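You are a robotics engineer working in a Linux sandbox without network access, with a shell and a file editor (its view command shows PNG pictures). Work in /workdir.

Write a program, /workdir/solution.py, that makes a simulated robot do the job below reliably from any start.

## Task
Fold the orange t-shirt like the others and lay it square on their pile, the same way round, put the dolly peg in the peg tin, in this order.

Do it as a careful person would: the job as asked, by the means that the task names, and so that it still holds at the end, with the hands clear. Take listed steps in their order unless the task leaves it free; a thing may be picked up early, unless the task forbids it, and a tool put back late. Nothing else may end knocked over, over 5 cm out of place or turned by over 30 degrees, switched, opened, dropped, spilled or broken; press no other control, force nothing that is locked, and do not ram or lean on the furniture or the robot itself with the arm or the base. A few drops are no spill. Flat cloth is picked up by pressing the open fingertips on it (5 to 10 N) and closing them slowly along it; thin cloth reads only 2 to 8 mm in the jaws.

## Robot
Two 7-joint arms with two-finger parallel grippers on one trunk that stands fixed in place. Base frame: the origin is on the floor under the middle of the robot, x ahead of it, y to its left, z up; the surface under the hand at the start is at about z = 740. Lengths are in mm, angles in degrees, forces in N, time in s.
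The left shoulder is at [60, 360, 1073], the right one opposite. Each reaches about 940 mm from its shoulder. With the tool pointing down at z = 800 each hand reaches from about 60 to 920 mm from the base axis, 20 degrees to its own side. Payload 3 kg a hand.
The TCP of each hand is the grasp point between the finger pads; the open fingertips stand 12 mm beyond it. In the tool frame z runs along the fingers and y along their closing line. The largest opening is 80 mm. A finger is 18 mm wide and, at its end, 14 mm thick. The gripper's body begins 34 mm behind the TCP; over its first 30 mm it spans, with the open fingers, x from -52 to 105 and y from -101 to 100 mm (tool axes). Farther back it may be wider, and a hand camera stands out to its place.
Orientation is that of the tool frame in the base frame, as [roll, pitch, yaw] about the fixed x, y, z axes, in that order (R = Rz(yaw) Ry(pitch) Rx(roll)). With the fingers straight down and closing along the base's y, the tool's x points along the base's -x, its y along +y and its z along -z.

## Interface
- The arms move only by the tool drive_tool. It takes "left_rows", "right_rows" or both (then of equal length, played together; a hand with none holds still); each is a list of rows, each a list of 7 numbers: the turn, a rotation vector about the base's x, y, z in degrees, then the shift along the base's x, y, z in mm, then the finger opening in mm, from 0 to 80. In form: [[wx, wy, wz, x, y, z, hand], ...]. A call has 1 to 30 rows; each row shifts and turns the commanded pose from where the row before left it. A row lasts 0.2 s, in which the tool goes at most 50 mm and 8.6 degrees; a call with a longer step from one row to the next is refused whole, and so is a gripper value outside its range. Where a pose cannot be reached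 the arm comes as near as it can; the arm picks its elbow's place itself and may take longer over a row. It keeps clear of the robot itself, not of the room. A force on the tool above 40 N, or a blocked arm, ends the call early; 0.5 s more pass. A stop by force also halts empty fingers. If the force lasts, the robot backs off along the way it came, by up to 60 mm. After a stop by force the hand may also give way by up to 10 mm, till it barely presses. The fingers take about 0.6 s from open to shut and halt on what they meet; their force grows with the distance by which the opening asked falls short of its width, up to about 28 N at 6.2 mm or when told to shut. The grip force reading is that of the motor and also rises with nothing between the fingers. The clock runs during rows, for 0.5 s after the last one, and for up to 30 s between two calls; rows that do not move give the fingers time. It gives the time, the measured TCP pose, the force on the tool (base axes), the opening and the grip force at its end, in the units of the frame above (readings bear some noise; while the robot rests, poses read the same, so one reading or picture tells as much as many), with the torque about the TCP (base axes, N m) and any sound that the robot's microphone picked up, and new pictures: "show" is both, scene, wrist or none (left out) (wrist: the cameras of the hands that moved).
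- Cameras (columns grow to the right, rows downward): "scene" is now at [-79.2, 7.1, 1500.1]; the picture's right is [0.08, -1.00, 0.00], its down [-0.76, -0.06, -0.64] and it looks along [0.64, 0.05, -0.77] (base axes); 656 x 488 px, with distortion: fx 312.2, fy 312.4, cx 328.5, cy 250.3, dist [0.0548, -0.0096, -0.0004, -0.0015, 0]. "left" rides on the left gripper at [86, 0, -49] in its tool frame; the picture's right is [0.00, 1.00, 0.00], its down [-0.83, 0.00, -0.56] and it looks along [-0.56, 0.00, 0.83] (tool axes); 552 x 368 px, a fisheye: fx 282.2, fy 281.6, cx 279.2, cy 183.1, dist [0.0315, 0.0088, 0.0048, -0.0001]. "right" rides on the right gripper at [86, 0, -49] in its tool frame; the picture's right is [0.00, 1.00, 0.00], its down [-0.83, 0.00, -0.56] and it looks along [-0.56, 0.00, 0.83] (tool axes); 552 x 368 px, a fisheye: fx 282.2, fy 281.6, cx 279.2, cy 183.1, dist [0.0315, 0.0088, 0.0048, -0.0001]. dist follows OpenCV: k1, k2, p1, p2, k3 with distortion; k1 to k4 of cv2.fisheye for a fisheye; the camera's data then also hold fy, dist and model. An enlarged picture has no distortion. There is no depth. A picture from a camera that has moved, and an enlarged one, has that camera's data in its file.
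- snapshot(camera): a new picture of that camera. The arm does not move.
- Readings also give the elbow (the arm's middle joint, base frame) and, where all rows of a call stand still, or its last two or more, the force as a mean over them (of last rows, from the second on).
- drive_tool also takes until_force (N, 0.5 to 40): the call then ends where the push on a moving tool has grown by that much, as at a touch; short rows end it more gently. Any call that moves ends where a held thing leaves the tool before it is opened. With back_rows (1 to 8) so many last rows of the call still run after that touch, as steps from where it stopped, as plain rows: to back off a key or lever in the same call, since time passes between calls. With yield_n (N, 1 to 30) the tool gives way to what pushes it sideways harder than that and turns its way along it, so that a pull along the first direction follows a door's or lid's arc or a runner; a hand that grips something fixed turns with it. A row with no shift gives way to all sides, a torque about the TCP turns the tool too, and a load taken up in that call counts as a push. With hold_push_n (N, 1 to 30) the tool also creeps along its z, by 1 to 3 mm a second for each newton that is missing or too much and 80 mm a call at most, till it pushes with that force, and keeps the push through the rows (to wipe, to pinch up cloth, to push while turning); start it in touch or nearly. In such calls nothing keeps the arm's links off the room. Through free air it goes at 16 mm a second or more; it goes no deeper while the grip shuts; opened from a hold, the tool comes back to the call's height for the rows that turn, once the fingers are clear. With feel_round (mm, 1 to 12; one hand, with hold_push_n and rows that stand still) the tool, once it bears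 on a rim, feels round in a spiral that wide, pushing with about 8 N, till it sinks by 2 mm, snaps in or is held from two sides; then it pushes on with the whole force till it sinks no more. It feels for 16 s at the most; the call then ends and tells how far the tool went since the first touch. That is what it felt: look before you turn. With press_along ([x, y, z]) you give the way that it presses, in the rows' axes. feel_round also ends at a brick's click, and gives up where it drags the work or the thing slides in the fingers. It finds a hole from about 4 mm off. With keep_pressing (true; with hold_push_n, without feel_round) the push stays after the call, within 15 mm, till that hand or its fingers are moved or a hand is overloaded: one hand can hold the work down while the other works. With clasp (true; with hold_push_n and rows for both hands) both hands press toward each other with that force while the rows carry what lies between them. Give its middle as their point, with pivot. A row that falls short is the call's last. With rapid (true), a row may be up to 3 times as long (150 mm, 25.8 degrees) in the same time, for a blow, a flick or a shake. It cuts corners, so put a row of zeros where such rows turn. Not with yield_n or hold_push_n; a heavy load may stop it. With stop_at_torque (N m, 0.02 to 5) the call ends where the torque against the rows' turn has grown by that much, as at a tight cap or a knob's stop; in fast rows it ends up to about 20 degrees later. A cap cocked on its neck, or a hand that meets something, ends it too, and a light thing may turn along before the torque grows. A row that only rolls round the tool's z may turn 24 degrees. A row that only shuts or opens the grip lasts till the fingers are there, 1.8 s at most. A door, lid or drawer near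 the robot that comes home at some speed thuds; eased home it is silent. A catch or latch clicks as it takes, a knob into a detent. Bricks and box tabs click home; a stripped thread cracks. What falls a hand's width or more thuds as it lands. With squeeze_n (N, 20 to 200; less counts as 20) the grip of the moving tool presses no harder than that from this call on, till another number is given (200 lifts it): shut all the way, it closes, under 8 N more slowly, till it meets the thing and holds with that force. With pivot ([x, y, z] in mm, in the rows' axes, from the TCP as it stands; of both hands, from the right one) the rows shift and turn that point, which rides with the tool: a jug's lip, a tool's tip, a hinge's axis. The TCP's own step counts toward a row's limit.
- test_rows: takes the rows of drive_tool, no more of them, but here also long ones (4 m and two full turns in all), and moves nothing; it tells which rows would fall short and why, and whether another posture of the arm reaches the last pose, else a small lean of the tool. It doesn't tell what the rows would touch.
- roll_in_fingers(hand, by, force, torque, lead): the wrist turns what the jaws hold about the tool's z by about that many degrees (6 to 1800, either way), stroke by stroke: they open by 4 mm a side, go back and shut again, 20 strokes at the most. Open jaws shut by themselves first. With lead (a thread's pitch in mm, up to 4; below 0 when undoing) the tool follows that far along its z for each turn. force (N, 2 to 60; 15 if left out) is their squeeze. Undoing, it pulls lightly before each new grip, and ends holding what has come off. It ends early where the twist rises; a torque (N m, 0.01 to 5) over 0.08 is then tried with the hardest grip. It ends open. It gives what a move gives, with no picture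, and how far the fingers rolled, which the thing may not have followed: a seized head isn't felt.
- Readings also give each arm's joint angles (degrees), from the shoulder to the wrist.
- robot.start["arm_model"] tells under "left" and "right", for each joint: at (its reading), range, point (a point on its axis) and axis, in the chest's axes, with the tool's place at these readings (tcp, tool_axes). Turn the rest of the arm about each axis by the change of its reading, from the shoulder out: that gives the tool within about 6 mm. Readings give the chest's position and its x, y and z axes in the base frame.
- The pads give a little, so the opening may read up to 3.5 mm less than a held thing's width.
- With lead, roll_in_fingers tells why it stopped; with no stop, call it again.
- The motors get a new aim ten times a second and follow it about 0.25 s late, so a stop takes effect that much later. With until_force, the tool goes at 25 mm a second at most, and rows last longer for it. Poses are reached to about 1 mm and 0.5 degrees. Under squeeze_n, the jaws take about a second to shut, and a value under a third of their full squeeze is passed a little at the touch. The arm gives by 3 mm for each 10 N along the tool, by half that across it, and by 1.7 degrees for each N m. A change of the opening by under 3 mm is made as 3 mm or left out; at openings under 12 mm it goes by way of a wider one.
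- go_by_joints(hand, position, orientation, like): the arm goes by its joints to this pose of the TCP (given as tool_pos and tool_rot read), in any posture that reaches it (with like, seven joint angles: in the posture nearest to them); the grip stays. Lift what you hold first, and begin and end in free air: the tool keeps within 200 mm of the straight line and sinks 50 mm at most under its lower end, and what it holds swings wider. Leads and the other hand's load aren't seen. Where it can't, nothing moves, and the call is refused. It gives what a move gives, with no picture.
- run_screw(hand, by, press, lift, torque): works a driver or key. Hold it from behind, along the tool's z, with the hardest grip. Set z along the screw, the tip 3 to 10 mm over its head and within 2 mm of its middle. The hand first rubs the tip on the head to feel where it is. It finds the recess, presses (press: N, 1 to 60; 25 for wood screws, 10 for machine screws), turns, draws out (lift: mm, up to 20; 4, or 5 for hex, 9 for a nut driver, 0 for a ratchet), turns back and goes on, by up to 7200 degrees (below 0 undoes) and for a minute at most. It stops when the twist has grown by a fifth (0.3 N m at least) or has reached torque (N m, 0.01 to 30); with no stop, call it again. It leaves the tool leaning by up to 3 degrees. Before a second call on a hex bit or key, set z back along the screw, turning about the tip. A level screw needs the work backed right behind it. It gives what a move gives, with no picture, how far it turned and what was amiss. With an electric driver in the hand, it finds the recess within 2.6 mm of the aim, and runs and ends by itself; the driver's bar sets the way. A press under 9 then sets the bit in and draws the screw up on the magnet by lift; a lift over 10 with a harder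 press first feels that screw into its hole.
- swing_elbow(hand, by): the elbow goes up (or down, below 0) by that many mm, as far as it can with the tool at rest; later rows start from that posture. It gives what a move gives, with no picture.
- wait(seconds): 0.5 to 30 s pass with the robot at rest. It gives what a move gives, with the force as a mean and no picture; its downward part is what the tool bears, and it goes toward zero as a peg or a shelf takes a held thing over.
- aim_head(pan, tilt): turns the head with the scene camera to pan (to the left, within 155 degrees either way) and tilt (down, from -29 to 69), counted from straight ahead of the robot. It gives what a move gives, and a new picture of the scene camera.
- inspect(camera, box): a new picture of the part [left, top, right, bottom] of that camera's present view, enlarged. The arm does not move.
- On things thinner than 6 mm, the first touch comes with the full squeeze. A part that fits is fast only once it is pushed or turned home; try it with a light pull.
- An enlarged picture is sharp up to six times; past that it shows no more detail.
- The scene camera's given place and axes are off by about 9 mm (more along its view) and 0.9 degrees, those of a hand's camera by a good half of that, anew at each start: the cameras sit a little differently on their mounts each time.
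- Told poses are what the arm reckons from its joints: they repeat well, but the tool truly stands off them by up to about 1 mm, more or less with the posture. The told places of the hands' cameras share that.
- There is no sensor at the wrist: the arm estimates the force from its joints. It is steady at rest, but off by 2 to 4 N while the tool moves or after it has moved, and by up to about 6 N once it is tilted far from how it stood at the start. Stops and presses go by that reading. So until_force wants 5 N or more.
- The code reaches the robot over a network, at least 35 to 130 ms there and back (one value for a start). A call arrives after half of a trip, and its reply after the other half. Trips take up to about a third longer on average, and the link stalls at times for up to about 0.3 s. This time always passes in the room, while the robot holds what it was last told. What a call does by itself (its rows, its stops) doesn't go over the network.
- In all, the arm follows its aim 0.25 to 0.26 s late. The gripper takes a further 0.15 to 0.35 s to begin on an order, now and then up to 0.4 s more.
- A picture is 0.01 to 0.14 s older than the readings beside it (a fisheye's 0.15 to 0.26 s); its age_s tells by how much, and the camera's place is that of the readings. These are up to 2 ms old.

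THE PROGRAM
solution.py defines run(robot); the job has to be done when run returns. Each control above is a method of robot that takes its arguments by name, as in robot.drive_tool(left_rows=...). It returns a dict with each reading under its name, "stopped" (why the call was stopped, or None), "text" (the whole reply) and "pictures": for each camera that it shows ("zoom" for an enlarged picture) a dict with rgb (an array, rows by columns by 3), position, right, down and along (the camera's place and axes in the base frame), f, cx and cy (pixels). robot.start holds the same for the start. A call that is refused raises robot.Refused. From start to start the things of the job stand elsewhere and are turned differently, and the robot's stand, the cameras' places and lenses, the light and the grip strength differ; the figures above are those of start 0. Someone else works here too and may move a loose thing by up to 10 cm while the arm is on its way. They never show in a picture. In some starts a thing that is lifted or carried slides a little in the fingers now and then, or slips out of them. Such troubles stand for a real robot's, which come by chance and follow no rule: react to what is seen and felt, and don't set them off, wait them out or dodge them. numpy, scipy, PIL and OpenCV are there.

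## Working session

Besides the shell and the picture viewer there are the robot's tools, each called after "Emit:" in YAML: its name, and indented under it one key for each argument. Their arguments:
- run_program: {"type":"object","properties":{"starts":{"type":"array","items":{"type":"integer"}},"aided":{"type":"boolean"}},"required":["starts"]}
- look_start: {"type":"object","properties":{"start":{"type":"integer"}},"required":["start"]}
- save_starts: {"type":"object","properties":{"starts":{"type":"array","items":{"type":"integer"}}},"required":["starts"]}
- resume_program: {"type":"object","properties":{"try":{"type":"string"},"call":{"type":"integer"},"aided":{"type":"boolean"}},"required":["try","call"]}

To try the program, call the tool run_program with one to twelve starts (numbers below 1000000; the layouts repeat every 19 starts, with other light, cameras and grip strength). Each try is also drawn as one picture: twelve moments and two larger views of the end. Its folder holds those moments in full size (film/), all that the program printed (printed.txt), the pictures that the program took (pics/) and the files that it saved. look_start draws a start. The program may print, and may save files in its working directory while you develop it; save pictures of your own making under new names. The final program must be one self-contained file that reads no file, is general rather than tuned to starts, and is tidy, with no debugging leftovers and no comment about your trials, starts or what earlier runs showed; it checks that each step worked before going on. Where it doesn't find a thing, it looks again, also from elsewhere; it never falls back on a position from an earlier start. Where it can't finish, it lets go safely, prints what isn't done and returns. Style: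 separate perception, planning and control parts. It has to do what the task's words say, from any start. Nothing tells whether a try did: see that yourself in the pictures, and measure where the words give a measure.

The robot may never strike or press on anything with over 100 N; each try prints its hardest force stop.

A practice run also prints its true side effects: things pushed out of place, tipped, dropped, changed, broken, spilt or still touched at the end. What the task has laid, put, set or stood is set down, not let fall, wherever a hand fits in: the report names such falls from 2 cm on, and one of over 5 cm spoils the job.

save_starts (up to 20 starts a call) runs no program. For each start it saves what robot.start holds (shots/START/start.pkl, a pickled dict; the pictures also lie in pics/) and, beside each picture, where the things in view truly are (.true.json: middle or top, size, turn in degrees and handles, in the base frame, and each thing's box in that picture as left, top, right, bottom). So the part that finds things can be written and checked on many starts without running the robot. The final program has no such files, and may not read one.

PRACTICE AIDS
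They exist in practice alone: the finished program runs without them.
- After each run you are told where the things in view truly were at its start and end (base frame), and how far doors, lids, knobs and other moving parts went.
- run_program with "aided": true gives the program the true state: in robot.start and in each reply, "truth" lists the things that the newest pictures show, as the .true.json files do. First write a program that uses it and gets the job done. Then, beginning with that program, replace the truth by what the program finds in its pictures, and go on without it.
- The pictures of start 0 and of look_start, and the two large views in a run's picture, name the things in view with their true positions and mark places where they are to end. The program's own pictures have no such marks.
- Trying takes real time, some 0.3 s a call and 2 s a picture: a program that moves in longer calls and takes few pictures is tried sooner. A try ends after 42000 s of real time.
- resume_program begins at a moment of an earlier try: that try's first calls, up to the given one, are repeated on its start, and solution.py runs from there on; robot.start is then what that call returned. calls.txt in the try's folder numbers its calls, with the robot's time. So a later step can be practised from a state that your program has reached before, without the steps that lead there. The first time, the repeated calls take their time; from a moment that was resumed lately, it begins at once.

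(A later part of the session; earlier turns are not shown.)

```bash
cd /workdir && cat src/d1_arms.py src/e1_unfold.py
```

```text
# ======================================================================================
# Control
# ======================================================================================

class Arms:
    """Moves the hands through poses and works their fingers."""

    def __init__(self, robot):
        self.robot, self.reading = robot, robot.start
        self.jaws = dict.fromkeys(HANDS, OPEN)

    def pose(self, hand):
        point = np.array(self.reading[hand + '_tool_pos'], float)
        axes = Rotation.from_euler('xyz', self.reading[hand + '_tool_rot'], degrees=True).as_matrix()
        up = -axes[:, 2]
        pose = make_pose(point, point[2], 0.0, unit(heading(up)) * heading((up[2], length(up[:2]))))
        pose[3] = within_wrist(hand, point, -heading(tool_axes(pose).T @ axes[:, 0]))
        return pose

    def poses(self):
        return {hand: self.pose(hand) for hand in HANDS}

    def opening(self, hand):
        return self.reading[hand + '_opening']

    def holds(self, hand):
        return self.jaws[hand] == 0 and self.opening(hand) > 0.6

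    def drive(self, steps, **options):
        """Play each hand's steps (turn, shift and opening); to run into something unasked is a setback."""
        for first in range(0, len(next(iter(steps.values()))), 30):
            rows = {hand + '_rows': np.array(steps[hand][first:first + 30], float).tolist() for hand in steps}
            try:
                self.reading = self.robot.drive_tool(**rows, **options)
            except self.robot.Refused as refusal:
                raise Setback(f'a move was refused: {refusal}') from refusal
            if self.reading['stopped']:
                if 'until_force' in options or 'left the tool' in self.reading['stopped']:
                    return
                raise Setback(self.reading['stopped'])

    def follow(self, ways, step=45.0, rest=0, **options):
        """Move the hands together, each through its list of poses."""
        now = {hand: self.pose(hand) for hand in ways}
        steps = {hand: [] for hand in ways}
        for goals in zip(*ways.values()):
            changes = {hand: goal - now[hand] for hand, goal in zip(ways, goals)}
            count = 1 + int(max(max(length(d[:3]) / step, length(d[3:]) / 7.0) for d in changes.values()))
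            for hand, _ in itertools.product(ways, range(count)):
                then = now[hand] + changes[hand] / count
                turn = Rotation.from_matrix(tool_axes(then) @ tool_axes(now[hand]).T).as_rotvec(degrees=True)
                steps[hand].append([*turn, *(then - now[hand])[:3], self.jaws[hand]])
                now[hand] = then
        self.drive({hand: steps[hand] + [[0.0] * 6 + [self.jaws[hand]]] * rest for hand in ways}, **options)

    def are_at(self, goals, tolerance):
        return all(length((self.pose(hand) - goal)[:3]) < tolerance for hand, goal in goals.items())

    def carry(self, ways, **options):
        """Follow the ways to their ends with something in each hand, and see that it is still there."""
        for _ in range(4):
            ways = {hand: [eased(hand, pose) for pose in way] for hand, way in ways.items()}
            self.follow(ways, **options)
            if not all(map(self.holds, ways)):
                raise Setback('what was held has slipped out of the fingers')
            if 'until_force' in options or self.are_at({hand: way[-1] for hand, way in ways.items()}, 15.0):
                return
            ways = plan_going_on(ways, self.poses())
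        raise Setback('a hand does not get to its place')

    def rise(self, hands, z):
        poses = {hand: eased(hand, at_height(self.pose(hand), z)) for hand in hands if self.pose(hand)[2] < z - 10}
        if len(poses) == 2:
            poses = parted(poses, 70.0, shift=10.0)
        if poses:
            self.follow({hand: [pose] for hand, pose in poses.items()})

    def swing(self, hand, pose):
        """Take a hand through free air by its joints, which also brings its elbow back up."""
        angles = Rotation.from_matrix(tool_axes(pose)).as_euler('xyz', degrees=True)
        try:
            self.reading = self.robot.go_by_joints(hand=hand, position=pose[:3].tolist(), orientation=angles.tolist(),
                                                   like=[float(angle) for angle in posture(hand, pose)[0]])
        except self.robot.Refused:
            self.follow({hand: [eased(hand, between) for between in np.linspace(self.pose(hand), pose, 6)]})
        if self.reading['stopped']:
            raise Setback(self.reading['stopped'])

    def travel(self, goals, **options):
        """Bring empty hands to poses, over all that stands on the table; an idle hand makes way."""
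        places = {hand: PARKING[hand] for hand in HANDS if not self.holds(hand)}
        places.update(goals)
        above = {hand: eased(hand, at_height(pose, max(pose[2], TRAVEL_Z))) for hand, pose in places.items()
                 if length(at_height(pose - self.pose(hand), 0)) > 60}
        if len(above) == 2:
            above = parted(above, 70.0, shift=10.0)
        self.rise(above, TRAVEL_Z)
        self.rise(places, HOP_Z)
        for hand in sorted(above, key=lambda hand: -arm_gap({hand: above[hand], OTHER[hand]: self.pose(OTHER[hand])})):
            self.swing(hand, above[hand])
        if goals:
            self.follow({hand: [eased(hand, at_height(goal, max(goal[2], z))) for z in (HOP_Z, 0)]
                         for hand, goal in goals.items()}, **options)
        for _ in range(3):
            if self.are_at(goals, 12.0):
                return
            self.follow({hand: [goal] for hand, goal in goals.items()}, **options)
        raise Setback('a hand does not get to its place')

    def pinch(self, pinches, thickness=0.0):
        """Press the open fingers on the cloth and shut them along it."""
        self.jaws.update({hand: pinch.width for hand, pinch in pinches.items()})
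        self.travel({hand: at_height(pinch.pose, pinch.pose[2] + 50 + thickness) for hand, pinch in pinches.items()})
        self.follow({hand: [at_height(pinch.pose, pinch.pose[2] + 6 + thickness)] for hand, pinch in pinches.items()},
                    step=6, until_force=12)
        self.jaws.update(dict.fromkeys(pinches, 0.0))
        self.drive({hand: [[0.0] * 6 + [pinch.width]] * int(4 + thickness / 3)
                    + [[0, 0, 0, *pinch.slide / 5, 0, pinch.width * left / 5] for left in (4, 3, 2, 1, 0)]
                    + [[0.0] * 7] for hand, pinch in pinches.items()}, hold_push_n=7)
        if max(map(self.opening, pinches)) > 4:
            self.drive({hand: [[0.0] * 7] * 2 for hand in pinches}, hold_push_n=7)

    def pinch_both(self, plans, thickness=0.0):
        """Try pairs of pinches till both hands hold the cloth."""
        for pinches in plans:
            self.pinch({hand: pinch for hand, pinch in pinches.items() if not self.holds(hand)}, thickness=thickness)
            if all(map(self.holds, HANDS)):
                return
        raise Setback('the shirt could not be pinched with both hands')

    def release(self, directions, width=28.0):
        """Open the fingers a little and draw them off the cloth, each hand in its direction."""
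        self.jaws.update(dict.fromkeys(directions, width))
        self.drive({hand: [[0.0] * 6 + [width]] for hand in directions})
        self.follow({hand: [eased(hand, self.pose(hand) + make_pose(on * unit(direction), up, 0.0))
                            for on, up in ((12, 4), (24, 24), (24, 68))] for hand, direction in directions.items()})


class Eyes:
    """Takes pictures with the hands' cameras."""

    # Camera places from which the two hands survey the table: x, y to the hand's side, height, yaw, lean.
    SURVEY = ((330, 280, 400, 40, 0), (430, 300, 480, 0, 24), (500, 500, 520, 90, 24),
              (640, 420, 420, 130, 12), (600, 290, 580, 175, 24))

    def __init__(self, arms):
        self.arms = arms
        self.mounts, self.table_tints = {}, {}

    def survey(self):
        """Look over the whole table from several places; this also tells how the cameras sit."""
        shots = {hand: [] for hand in HANDS}
        self.arms.jaws = dict.fromkeys(HANDS, OPEN)
        for x, y, height, yaw, lean in self.SURVEY:
            self.arms.travel({hand: camera_pose((x, y * side), height, -yaw * side, lean)
                              for hand, side in SIDE.items()}, rest=2, show='wrist')
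            for hand in HANDS:
                shots[hand].append((self.arms.reading['pictures'][hand], self.arms.pose(hand)))
        sights = []
        for hand in HANDS:
            self.mounts[hand] = find_mount(shots[hand])
            views = [View(picture, pose, self.mounts[hand]) for picture, pose in shots[hand]]
            if hand not in self.table_tints:
                self.table_tints[hand] = find_table_tint(views)
            sights += [Sight(view, self.table_tints[hand], TableMap.GRID, TABLE) for view in views]
        return TableMap(sights)

    def look(self, hand, point, radius, z, height=520.0):
        """An enlarged picture of the surroundings of a point, taken from above and laid on the level z."""
        self.arms.jaws[hand] = OPEN
        self.arms.travel({hand: plan_look(hand, point, height, self.arms.pose(hand)[3])})
        return self.glance(hand, point, radius, z)

    def glance(self, hand, point, radius, z):
        """The same from where the hand is."""
        pose, mount = self.arms.pose(hand), self.mounts[hand]
        picture = self.arms.robot.inspect(camera=hand, box=picture_box(pose, point, radius))['pictures']['zoom']
        grid = Grid(point - 1.2 * radius, point + 1.2 * radius, 1.0)
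        return Sight(View(picture, pose, mount), self.table_tints[hand], grid, z)


class Bench:
    """What all steps share: the robot, the map of the table and the lane where there is room to work."""

    def __init__(self, robot):
        self.arms = Arms(robot)
        self.eyes = Eyes(self.arms)
        self.table = self.eyes.survey()
        self.lane = plan_lane(self.table)

    @contextmanager
    def trying(self):
        """After a setback within this block the hands are emptied and the job goes on below it."""
        try:
            yield
        except Setback as setback:
            print(f'Setback: {setback}')
            self.let_go()

    def let_go(self):
        """Set down in the lane whatever the hands hold, and lift them off."""
        arms = self.arms
        poses = {hand: arms.pose(hand) for hand in HANDS if arms.holds(hand)}
        if poses:
            middle = np.mean(list(poses.values()), 0)
            shift = self.lane.to_table((300, 0)) - middle[:2]
            if middle[2] > TABLE + 45:
                with suppress(Setback):
                    arms.travel({})
                ways = {hand: [make_pose(pose[:2] + share * shift, z, pose[3], pose[4:])
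                               for share, z in ((0, max(pose[2], HOP_Z)), (1, HOP_Z), (1, TABLE + 38))]
                        for hand, pose in poses.items()}
                with suppress(Setback):
                    arms.carry({hand: plan_setting_down(hand, way, self.table) for hand, way in ways.items()})
            with suppress(Setback):
                arms.release(dict.fromkeys(poses, self.lane.angle), width=50.0)
        arms.jaws = dict.fromkeys(HANDS, 50.0)


class Spreading:
    """Takes the shirt out of its heap and lays it flat and face down along the lane."""

    HOLD_Z = TABLE + 480.0

    def __init__(self, bench):
        self.bench, self.arms, self.eyes, self.table = bench, bench.arms, bench.eyes, bench.table
        self.finder = LieFinder()

    @property
    def lane(self):
        return self.bench.lane

    def open_up(self, heap):
        self.fetch(heap)
        self.hang_by_far_ends(self.look(), away_from(self.lane.to_table((400, 40))))

    def run(self):
        """Gives the spread cloth and its frame, which runs from the collar to the hem."""
        layings, sides, kinds = 0, itertools.cycle((-60, 70, 180)), itertools.cycle(((CUFF, HEM), (HEM, CUFF)))
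        for allowed in np.linspace(0.06, 0.085, 12):
            with self.bench.trying():
                cloth = self.look()
                lie, misfit = self.finder.fit(cloth, creased=False)
                if misfit < allowed and not cloth.print_shows and abs(wrap(lie.angle + 180 - self.lane.angle)) < 20:
                    collar = collar_of(cloth, lie)[0].origin
                    return cloth, Frame(collar, heading((lie.x, lie.y) - collar))
                if misfit > 0.06:
                    creased = self.finder.fit(cloth, creased=True)
                    lie, misfit = creased if creased[1] < misfit - 0.015 else (lie, misfit)
                layings += 1
                if not (misfit < 0.14 and layings <= 3 and self.lay_again(cloth, lie)):
                    layings = 0
                    if misfit < 0.1:
                        cost = near_corners(*(corners_of(cloth, lie, kind) for kind in next(kinds)))
                    else:
                        cost = away_from(cloth.middle - 600 * unit(self.lane.angle + next(sides)))
                    self.hang_by_far_ends(cloth, cost)
        raise Setback('the shirt does not come to lie flat')

    def look(self):
        """The shirt in the lane; if it lies elsewhere it is fetched first."""
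        middle = self.lane.to_table((SHIRT_LENGTH / 2, 0))
        for _ in range(3):
            sight = self.eyes.look('right', middle, 330, TABLE + 5)
            self.table.update(sight)
            self.bench.lane = plan_lane(self.table)
            with suppress(Setback):
                cloth = Cloth(sight)
                if length(cloth.middle - middle) < 200:
                    return cloth
            self.fetch(self.eyes.survey().find_shirt())
        raise Setback('the shirt does not come to lie in the lane')

    def lay_again(self, cloth, lie):
        """Lift the shirt by its shoulders or its hem and lay it on its front, with its collar toward the robot."""
        for holds, away in ((shoulder_holds, False), (hem_holds, True)):
            pairs = holds(cloth, lie)
            if print_may_be_covered(cloth, lie):
                pairs += [pair[::-1] for pair in pairs]
            for left, right in pairs:
                turn = wrap(heading(left.point - right.point) - 90 - self.lane.angle)
                plans = abs(turn) < 110 and plan_two_pinches((left, right), self.table, swivel=45)
                if plans:
                    self.arms.pinch_both(plans)
                    self.lay(away)
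                    return True
        return False

    def grab(self, hand, point):
        """Take the heap by its top; cloth that lies flat or on the pile is pinched in its middle or at a corner."""
        for attempt in range(5):
            cloth = Cloth(self.eyes.look(hand, point, 200, TABLE + 50, height=400))
            point = cloth.middle if attempt == 0 else cloth.innermost()
            pose = eased(hand, make_pose(point, TABLE + 56, 0.0))
            floor = PILE_TOP if length(point - self.table.find_pile()) < 115 else TABLE
            if floor == TABLE and attempt < 2:
                self.arms.jaws[hand] = 40.0
                self.arms.travel({hand: pose})
                self.arms.jaws[hand] = 0.0
                self.arms.follow({hand: [pose]}, rest=1)
            else:
                pinch = Pinch(pose, np.zeros(2), 40.0 + 10 * attempt, 0.0)
                if floor == PILE_TOP and attempt < 4:
                    tip = cloth.tips(away_from(point + 300 * unit(45 + 90 * attempt)))[0]
                    pinch = plan_upright_pinch(hand, tip.point + 50 * unit(tip.inward), tip.inward, width=66.0, tilt=5)
                self.arms.pinch({hand: pinch._replace(pose=at_height(pinch.pose, floor + 12))}, thickness=45)
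            if self.arms.holds(hand):
                return
        raise Setback('the shirt could not be picked up')

    def fetch(self, point):
        """Lift the shirt with one hand and draw it out along the lane."""
        hand = 'left' if point[1] + self.lane.to_table((200, 0))[1] > 0 else 'right'
        self.grab(hand, point)
        first, last = (make_pose(self.lane.to_table((along, 40)), TABLE + z, self.lane.angle - 90)
                       for along, z in ((-20, 440), (380, 55)))
        self.arms.carry({hand: [at_height(self.arms.pose(hand), TABLE + 440), first]}, rest=2)
        self.arms.carry({hand: plan_drawing(first, last)})
        self.arms.release({hand: self.lane.angle}, width=60.0)

    def take_tip(self, hand, cloth, cost):
        pinches = (plan_pinch(hand, tip, depth, self.table, self.arms.pose(hand)[3], swivel=90)
                   for tip in cloth.tips(cost) for depth in (28, 40))
        for pinch in itertools.islice(filter(None, pinches), 6):
            self.arms.pinch({hand: pinch}, thickness=2)
            if self.arms.holds(hand):
                return
        raise Setback('no tip of the shirt could be pinched')

    def hang_by_far_ends(self, cloth, cost):
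        """Hang the shirt from a tip in the right hand, draw it out, take its other end with the left and lay it."""
        self.take_tip('right', cloth, cost)
        pose = self.arms.pose('right')
        first, last = plan_drawing_out(self.lane, pose[3])
        self.arms.carry({'right': [at_height(pose, TABLE + 200), first]}, rest=3)
        self.arms.carry({'right': plan_drawing(first, last)})
        cloth = Cloth(self.eyes.look('left', self.lane.to_table((220, 90)), 240, TABLE + 8, height=420))
        self.take_tip('left', cloth, away_from(last[:2]))
        self.lay(away=True)

    def stretch(self, along):
        """Lift the shirt with both hands and pull it taut between them; gives the pair of poses at that span."""
        poses = self.arms.poses()
        across = (poses['left'] - poses['right'])[:2]
        turn = wrap(self.lane.angle + 90 - heading(across))
        pair = Pair(self.lane, {hand: poses[hand][3] + turn for hand in HANDS}, max(length(across) - 15, 190.0))
        lifted, held = pair.at(max(along, 140), TABLE + 270), pair.at(along, self.HOLD_Z)
        self.arms.carry({hand: [at_height(poses[hand], poses[hand][2] + 70), lifted[hand], held[hand]]
                         for hand in HANDS})
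        self.arms.carry({hand: [pose] for hand, pose in pair._replace(span=520).at(along, self.HOLD_Z).items()},
                        step=6, until_force=5)
        return pair._replace(span=length((self.arms.pose('left') - self.arms.pose('right'))[:2]) - 18)

    def lay(self, away):
        """Lay the shirt down with both hands while going away from the robot or toward it."""
        first, last = plan_laying_away(self.stretch(40), self.table) if away else plan_laying_toward(self.stretch(250))
        ways = {hand: plan_drawing(first[hand], plan_letting_go(hand, last[hand], self.table)) for hand in HANDS}
        self.arms.carry({hand: plan_setting_down(hand, way, self.table) for hand, way in ways.items()})
        self.arms.release(dict.fromkeys(HANDS, self.lane.angle + (0 if away else 180)))
```

```bash
cd /workdir && cat src/b3_shirt.py src/b4_slab.py
```

```text
def mirrored(half):
    return np.vstack([half, np.array(half, float)[::-1] * (1, -1)])


# The cut of the t-shirt: x runs from the hem to the collar. TRUNK leaves out the sleeves' loose ends.
SHIRT_LENGTH, HEM, CUFF, SHOULDER_END, PRINT = 435.0, (0.0, 158.0), (310.0, 225.0), (402.0, 133.0), (315.0, 0.0)
SHIRT = mirrored([HEM, (265, 160), (255, 192), (337, 246), SHOULDER_END, (SHIRT_LENGTH, 56), (423, 25)])
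TRUNK = mirrored([HEM, (265, 160), (270, 182), (368, 188), SHOULDER_END, (SHIRT_LENGTH, 56), (423, 25)])
# The outline of the collar: x runs from between its tips toward the hem.
COLLAR = mirrored([(19, 84), (12, 64), (0, 55), (4, 38), (6, 12)])
RIB_WIDTH = 14.0

Edge = namedtuple('Edge', 'point inward')


class Cloth:
    """The orange shirt as seen from above."""

    def __init__(self, sight):
        self.sight, self.grid = sight, sight.grid
        self.outline = find_blob(sight.orange, sight.grid, (3e3, 3e5), 'the orange shirt')
        self.mask = self.grid.fill(self.outline)
        self.depth = depth_inside(self.mask, self.grid)
        self.points = self.grid.points[self.mask]
        self.middle = self.points.mean(0)
        self.area = len(self.points) * self.grid.cell ** 2
        self.print_shows = bool(blobs(without_specks(self.mask & ~sight.orange & ~sight.bare, self.grid, 9),
                                      self.grid, 400))

    def innermost(self):
        return self.points[np.argmax(self.depth[self.mask])]

    def edge_at(self, point, radius=45.0):
        """The edge at a point of the outline, and the share of a disc there that is cloth."""
        near = self.points[length(self.points - point) < radius]
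        return Edge(point, heading(near.mean(0) - point)), len(near) * (self.grid.cell / radius) ** 2 / np.pi

    def tips(self, cost):
        """The corners that stick out, first those that are sharp and whose place costs little."""
        hull = cv2.convexHull(self.outline.astype(np.float32))[:, 0].astype(float)
        ranked = sorted(map(self.edge_at, hull), key=lambda tip: 300 * tip[1] + cost(tip[0].point))
        tips = []
        for edge, _ in ranked:
            if all(length(edge.point - tip.point) > 40 for tip in tips):
                tips.append(edge)
        return tips

    def outermost(self, near, direction, radius):
        """The point of the outline near a place that lies farthest in a direction."""
        distance = length(self.outline - near)
        close = self.outline[distance <= max(radius, distance.min() + 10)]
        return close[np.argmax(close @ unit(direction))]


def cut(polygon, normal, offset):
    """The part of a polygon where point @ normal <= offset."""
    over = polygon @ normal - offset
    part = []
    for a, b, over_a, over_b in zip(polygon, np.roll(polygon, -1, 0), over, np.roll(over, -1)):
        if over_a <= 0:
            part.append(a)
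        if over_a * over_b < 0:
            part.append(a + (b - a) * over_a / (over_a - over_b))
    return np.reshape(part, (-1, 2))


class Lie(namedtuple('Lie', 'x y angle scale_x scale_y crease_angle crease_offset')):
    """How the shirt lies: spread out, with what is beyond one straight crease turned over."""

    NO_CREASE = 1000.0

    def beyond(self, points):
        return np.asarray(points) @ unit(self.crease_angle) - self.crease_offset

    def to_table(self, points):
        folded = points - 2 * np.maximum(self.beyond(points), 0)[..., None] * unit(self.crease_angle)
        return turned(folded * (self.scale_x, self.scale_y), self.angle) + (self.x, self.y)

    def layers(self, shape):
        normal = unit(self.crease_angle)
        return [self.to_table(cut(shape, sign * normal, sign * self.crease_offset)) for sign in (1, -1)]

    def misfit(self, mask, grid):
        """The share of the seen cloth that this lie fails to explain."""
        trunk, whole = grid.fill(*self.layers(TRUNK)), grid.fill(*self.layers(SHIRT))
        wrong = (trunk & ~mask).sum() + (mask & ~whole).sum() + 0.3 * (whole & ~trunk & ~mask).sum()
        return wrong / mask.sum() + 3 * ((self.scale_x - 0.98) ** 2 + (self.scale_y - 0.98) ** 2)


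class LieFinder:
    """Fits the shirt's cut to its outline: coarsely over all creases and turns, then finely."""

    STEP = 5

    def __init__(self):
        grid = Grid((-500, -600), (900, 600), 6.0)
        self.lies = [Lie(0, 0, 0, 0.98, 0.98, 0, Lie.NO_CREASE)]
        for angle in range(-90, 90, 10):
            along = SHIRT @ unit(angle)
            self.lies += [Lie(0, 0, 0, 0.98, 0.98, angle, offset)
                          for offset in np.arange(along.min() + 50, along.max() - 40, 20)]
        self.middles, self.spectra, self.areas = map(np.array, zip(*(
            self._signature(grid.fill(*lie.layers(SHIRT)), grid) for lie in self.lies)))

    def _signature(self, mask, grid):
        middle = grid.points[mask].mean(0)
        radii = np.arange(5.0, 340.0, 10.0)
        rings = middle + radii[:, None, None] * unit(np.arange(0, 360, self.STEP)).T
        polar = grid.read(mask.astype(np.float32), rings) * np.sqrt(radii)[:, None]
        return middle, np.fft.rfft(polar), (polar ** 2).sum()

    def fit(self, cloth, creased):
        """The best lie with or without a crease, and its misfit."""
        grid = Grid(cloth.middle - 360, cloth.middle + 360, 4.0)
        mask = grid.fill(cloth.outline[::4])
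        middle, spectrum, _ = self._signature(mask, grid)
        wrong = self.areas[:, None] - 2 * np.fft.irfft((spectrum * self.spectra.conj()).sum(1))
        wrong[ndimage.minimum_filter1d(wrong, 9, axis=1, mode='wrap') < wrong] = np.inf
        wrong[slice(0, 1) if creased else slice(1, None)] = np.inf
        fits = []
        for index, turn in zip(*np.unravel_index(np.argsort(wrong, None)[:16 if creased else 3], wrong.shape)):
            x, y = middle - turned(self.middles[index], turn * self.STEP)
            rough = self.lies[index]._replace(x=x, y=y, angle=turn * self.STEP)
            fits.append(self._refine(rough, mask, grid, 7 if creased else 5))
        return min(fits, key=lambda fit: fit[1])

    @staticmethod
    def _refine(rough, mask, grid, free):
        pivot = np.array([SHIRT_LENGTH / 2, 0.0])

        def varied(change):
            lie = Lie(*(np.array(rough) + np.pad(change, (0, 7 - free)) * (12, 12, 4, 0.03, 0.03, 5, 12)))
            lie = lie._replace(crease_offset=lie.crease_offset
                               + pivot @ (unit(lie.crease_angle) - unit(rough.crease_angle)))
            x, y = rough.to_table(pivot) - lie.to_table(pivot) + 2 * np.array(lie[:2]) - rough[:2]
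            return lie._replace(x=x, y=y)

        best = optimize.minimize(lambda change: varied(change).misfit(mask, grid), np.zeros(free),
                                 method='Nelder-Mead', options={'initial_simplex': np.eye(free + 1, free, -1),
                                                                'xatol': 0.05, 'fatol': 1e-3, 'maxfev': 250})
        return varied(best.x), best.fun


def cover_depth(lie, part, point):
    """How deep a point on the table lies within the layer that a part of the cut does not belong to."""
    cover = lie.layers(TRUNK)[int(lie.beyond(part) <= 0)].astype(np.float32)
    return cv2.pointPolygonTest(cover, point, True) if len(cover) > 2 else -np.inf


def find_collar(outline, rough):
    """The collar near a rough frame (origin between its tips, x toward the hem), and how far the outline is off it."""
    grid = Grid(rough.origin - 170, rough.origin + 170, 1.0)
    mask = grid.fill(outline)
    inside = depth_inside(mask, grid) - depth_inside(~mask, grid)
    profile = np.concatenate([np.linspace(a, b, 5) for a, b in zip(COLLAR, COLLAR[1:])])
    origins = rough.to_table(Grid((-40, -40), (41, 41), 2.0).points.reshape(-1, 2))
    fits = []
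    for angle in rough.angle + np.arange(-16, 17, 2):
        misses = np.sqrt(np.mean(grid.read(inside, origins[:, None] + turned(profile, angle)) ** 2, 1))
        fits.append((Frame(origins[np.argmin(misses)], angle), misses.min()))
    return min(fits, key=lambda fit: fit[1])


def collar_of(cloth, lie):
    top, below = lie.to_table(np.array([[SHIRT_LENGTH, 0.0], [SHIRT_LENGTH - 10, 0.0]]))
    return find_collar(cloth.outline, Frame(top, heading(below - top)))


def print_may_be_covered(cloth, lie):
    return not cloth.print_shows and cover_depth(lie, PRINT, lie.to_table(np.array(PRINT))) > 10


def lies_face_up(cloth, lie, point):
    return cloth.print_shows == (lie.beyond(point) * lie.beyond(PRINT) > 0)


def right_and_left(cloth, lie):
    """The signs of the cut's y on the wearer's right and left."""
    return (1, -1) if cloth.print_shows == (lie.beyond(PRINT) <= 0) else (-1, 1)


def corners_of(cloth, lie, corner):
    return lie.to_table(np.array([(corner[0], side * corner[1]) for side in right_and_left(cloth, lie)]))


def shoulder_holds(cloth, lie):
    """Pairs of free edges on the wearer's right and left shoulder, the best first."""
    collar, miss = collar_of(cloth, lie)
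    options = {1: [], -1: []}
    for side, out in itertools.product(options, (80, 96, 112, 126, 140, 155)):
        place = collar.to_table((0.5 * out - 26, side * out))
        edge = Edge(cloth.outline[np.argmin(length(cloth.outline - place))], collar.angle)
        spot = edge.point + 26 * unit(edge.inward)
        covered = cover_depth(lie, (SHIRT_LENGTH, 0), spot)
        on_cloth = length(edge.point - place) < 25 and cloth.grid.read(cloth.depth, [spot])[0] > 12
        if miss < 4.6 and covered < 10 and on_cloth:
            options[side].append((abs(out - 138) + 3 * max(covered + 15, 0), edge))
    order = -1 if lies_face_up(cloth, lie, (SHIRT_LENGTH, 0)) else 1
    pairs = sorted(itertools.product(*options.values()), key=lambda pair: pair[0][0] + pair[1][0])
    return [[edge for _, edge in pair[::order]] for pair in pairs]


def hem_holds(cloth, lie):
    """The pair of edges beside the wearer's right and left corner of the hem, if both lie free."""
    edges = []
    for side in right_and_left(cloth, lie):
        inside = np.array([25, (HEM[1] - 25) * side])
        place, within, above, aside = lie.to_table(inside + [(-25, 25 * side), (0, 0), (1, 0), (0, -15 * side)])
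        corner = cloth.outermost(place, heading(place - within), 50)
        if length(corner - place) > 55 or cover_depth(lie, inside, within) > -8:
            return []
        edges.append(Edge(corner + aside - within, heading(above - within)))
    return [edges]


def reach_out(outline, frame, along, side):
    """How far an outline reaches from a frame's x axis to one side, around a place along it."""
    x, y = frame.from_table(outline).T
    return (side * y[np.abs(x - along) < 20]).max(initial=0)


class Slab:
    """Something oblong as seen from above: its frame lies at its middle, with x along its straight sides."""

    def __init__(self, outline, about=None):
        middle, sides, angle = cv2.minAreaRect(outline.astype(np.float32))
        about = angle + 90 * (sides[1] > sides[0]) if about is None else about
        frame = Frame(np.array(middle), about + wrap(angle - about, 90))
        local = frame.from_table(outline)
        flanks = local[np.abs(local[:, 0]) < local[:, 0].max() - 35]
        if len(flanks) > 40:
            slopes = [stats.siegelslopes(*flanks[flanks[:, 1] * side > 0][::3].T[::-1])[0] for side in (1, -1)]
            frame = Frame(frame.origin, frame.angle + heading((1.0, np.mean(slopes))))
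            local = frame.from_table(outline)
        self.outline = outline
        self.frame = Frame(frame.to_table((local.min(0) + local.max(0)) / 2), frame.angle)
        self.size = np.ptp(local, axis=0)
        self.fullness = cv2.contourArea(outline.astype(np.float32)) / self.size.prod()

    def beyond(self, points):
        return (np.abs(self.frame.from_table(points)) - self.size / 2).max(-1)

    def bulge(self):
        """The most by which a part of either side, or of the end that x points away from, stands out of the rest."""
        grid = Grid(-self.size / 2, self.size / 2, 1.0)
        mask = grid.fill(self.frame.from_table(self.outline))
        return max(np.median(side.argmax(0)) for side in (mask, mask[::-1], mask.T))

    def collar(self, direction=1):
        """The collar at the end toward which x points, or at the other end, and how far the outline is off it."""
        end = self.frame.to_table((direction * self.size[0] / 2, 0))
        return find_collar(self.outline, Frame(end, self.frame.angle + 90 + 90 * direction))

    def collar_first(self):
        return self if self.collar()[1] < self.collar(-1)[1] else Slab(self.outline, self.frame.angle + 180)


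def creased_share(cloth, slab):
    """The share of a folded shirt's top, away from its collar, print and rim, that shows sharp shadows."""
    light = np.log(cloth.sight.rgb[..., 0].astype(np.float32) + 6)
    sharp = ndimage.gaussian_gradient_magnitude(light, 2.0) > 0.035
    neck = slab.frame.to_table((slab.size[0] / 2, 0))
    plain = (depth_inside(cloth.sight.orange, cloth.grid) > 12) & (cloth.depth > 32)
    plain &= length(cloth.grid.points - neck) > 90
    return (sharp & plain).sum() / (plain.sum() + 1)


def find_neckline(cloth, slab):
    """The lowest point of the neckline on a folded shirt: its rib shows as two dark arcs, one within the other."""
    light = np.log(cloth.sight.rgb[..., 0].astype(np.float32) + 6)
    inside = depth_inside(cloth.sight.orange, cloth.grid) > 5
    xx, xy, yy = (inside * ndimage.gaussian_filter(light, 1.5, order=order) for order in ((0, 2), (1, 1), (2, 0)))
    rays = unit(slab.frame.angle + 180 + np.arange(-55, 56, 5)).T
    furrows = [np.clip(xx * x * x + 2 * xy * x * y + yy * y * y, -0.0033, 0.01) for x, y in rays]
    lows = slab.frame.to_table(Grid((-95, -60), (-30, 61), 2.0).points.reshape(-1, 1, 2) + (slab.size[0] / 2, 0))
    fits = []
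    for radius in (35, 42, 50, 60):
        middles = lows + radius * unit(slab.frame.angle)
        score = sum(cloth.grid.read(furrow, middles + np.outer((radius, radius + RIB_WIDTH), ray)).mean(1)
                    for furrow, ray in zip(furrows, rays))
        fits.append((-score.max(), lows[np.argmax(score), 0]))
    return cheapest(fits)[0]


def faults_of_fold(cloth, slab, size, slack):
    """In what a folded shirt is unlike those on the pile; a slack of 0 asks for the best, one of 1 for what will do."""
    aside = abs(slab.frame.from_table(find_neckline(cloth, slab))[1])
    checks = {'its size is wrong': np.all(np.abs(slab.size - size) < 17 + 5 * slack),
              'it is not square': slab.fullness > 0.82 - 0.03 * slack,
              'something sticks out': slab.bulge() < 12 + 4 * slack,
              'its collar is not in the middle': aside < 17 + 9 * slack,
              'its front is not on top': cloth.print_shows,
              'it is not smooth': creased_share(cloth, slab) < 0.07 + 0.03 * slack}
    return [fault for fault, fine in checks.items() if not fine]


def edge_offset(slab, pile):
    """The most by which a corner of a slab lies off the pile's edges."""
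    return np.abs(turned(slab.frame.corners(slab.size) - pile.frame.corners(pile.size), -pile.frame.angle)).max()


def find_peg(masks, ground, grid):
    """The dolly peg: in one of the masks of wood, a thing of its length and width with its ground all round it."""
    found = []
    for wood in masks:
        for part in blobs(ndimage.binary_closing(wood, np.ones((int(6 / grid.cell) | 1,) * 2)), grid, 500):
            middle, sides, angle = cv2.minAreaRect(grid.points[part].astype(np.float32))
            around = ground[np.abs(depth_inside(~part, grid) - 12) < 4].mean()
            unlike = abs(max(sides) - PEG_LENGTH) / 30 + abs(min(sides) - PEG_WIDTH) / 20 + 2 * (1 - around)
            if unlike < 1.3:
                found.append((unlike, Frame(np.array(middle), angle + 90 * (sides[1] > sides[0]))))
    if not found:
        raise Setback('the dolly peg is not in sight')
    return min(found, key=lambda option: option[0])[1]


def lies_in(peg, tin):
    return tin.beyond(peg.corners((PEG_LENGTH, 0))).max() < 0


def is_in_place(tin, sight):
    """Whether a close view shows the tin's yellow where the tin was seen before, and not beside it."""
    beyond = tin.beyond(sight.grid.points[sight.yellow])
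    return (beyond < 0).sum() > 1500 and (beyond > 11).sum() < 120
```

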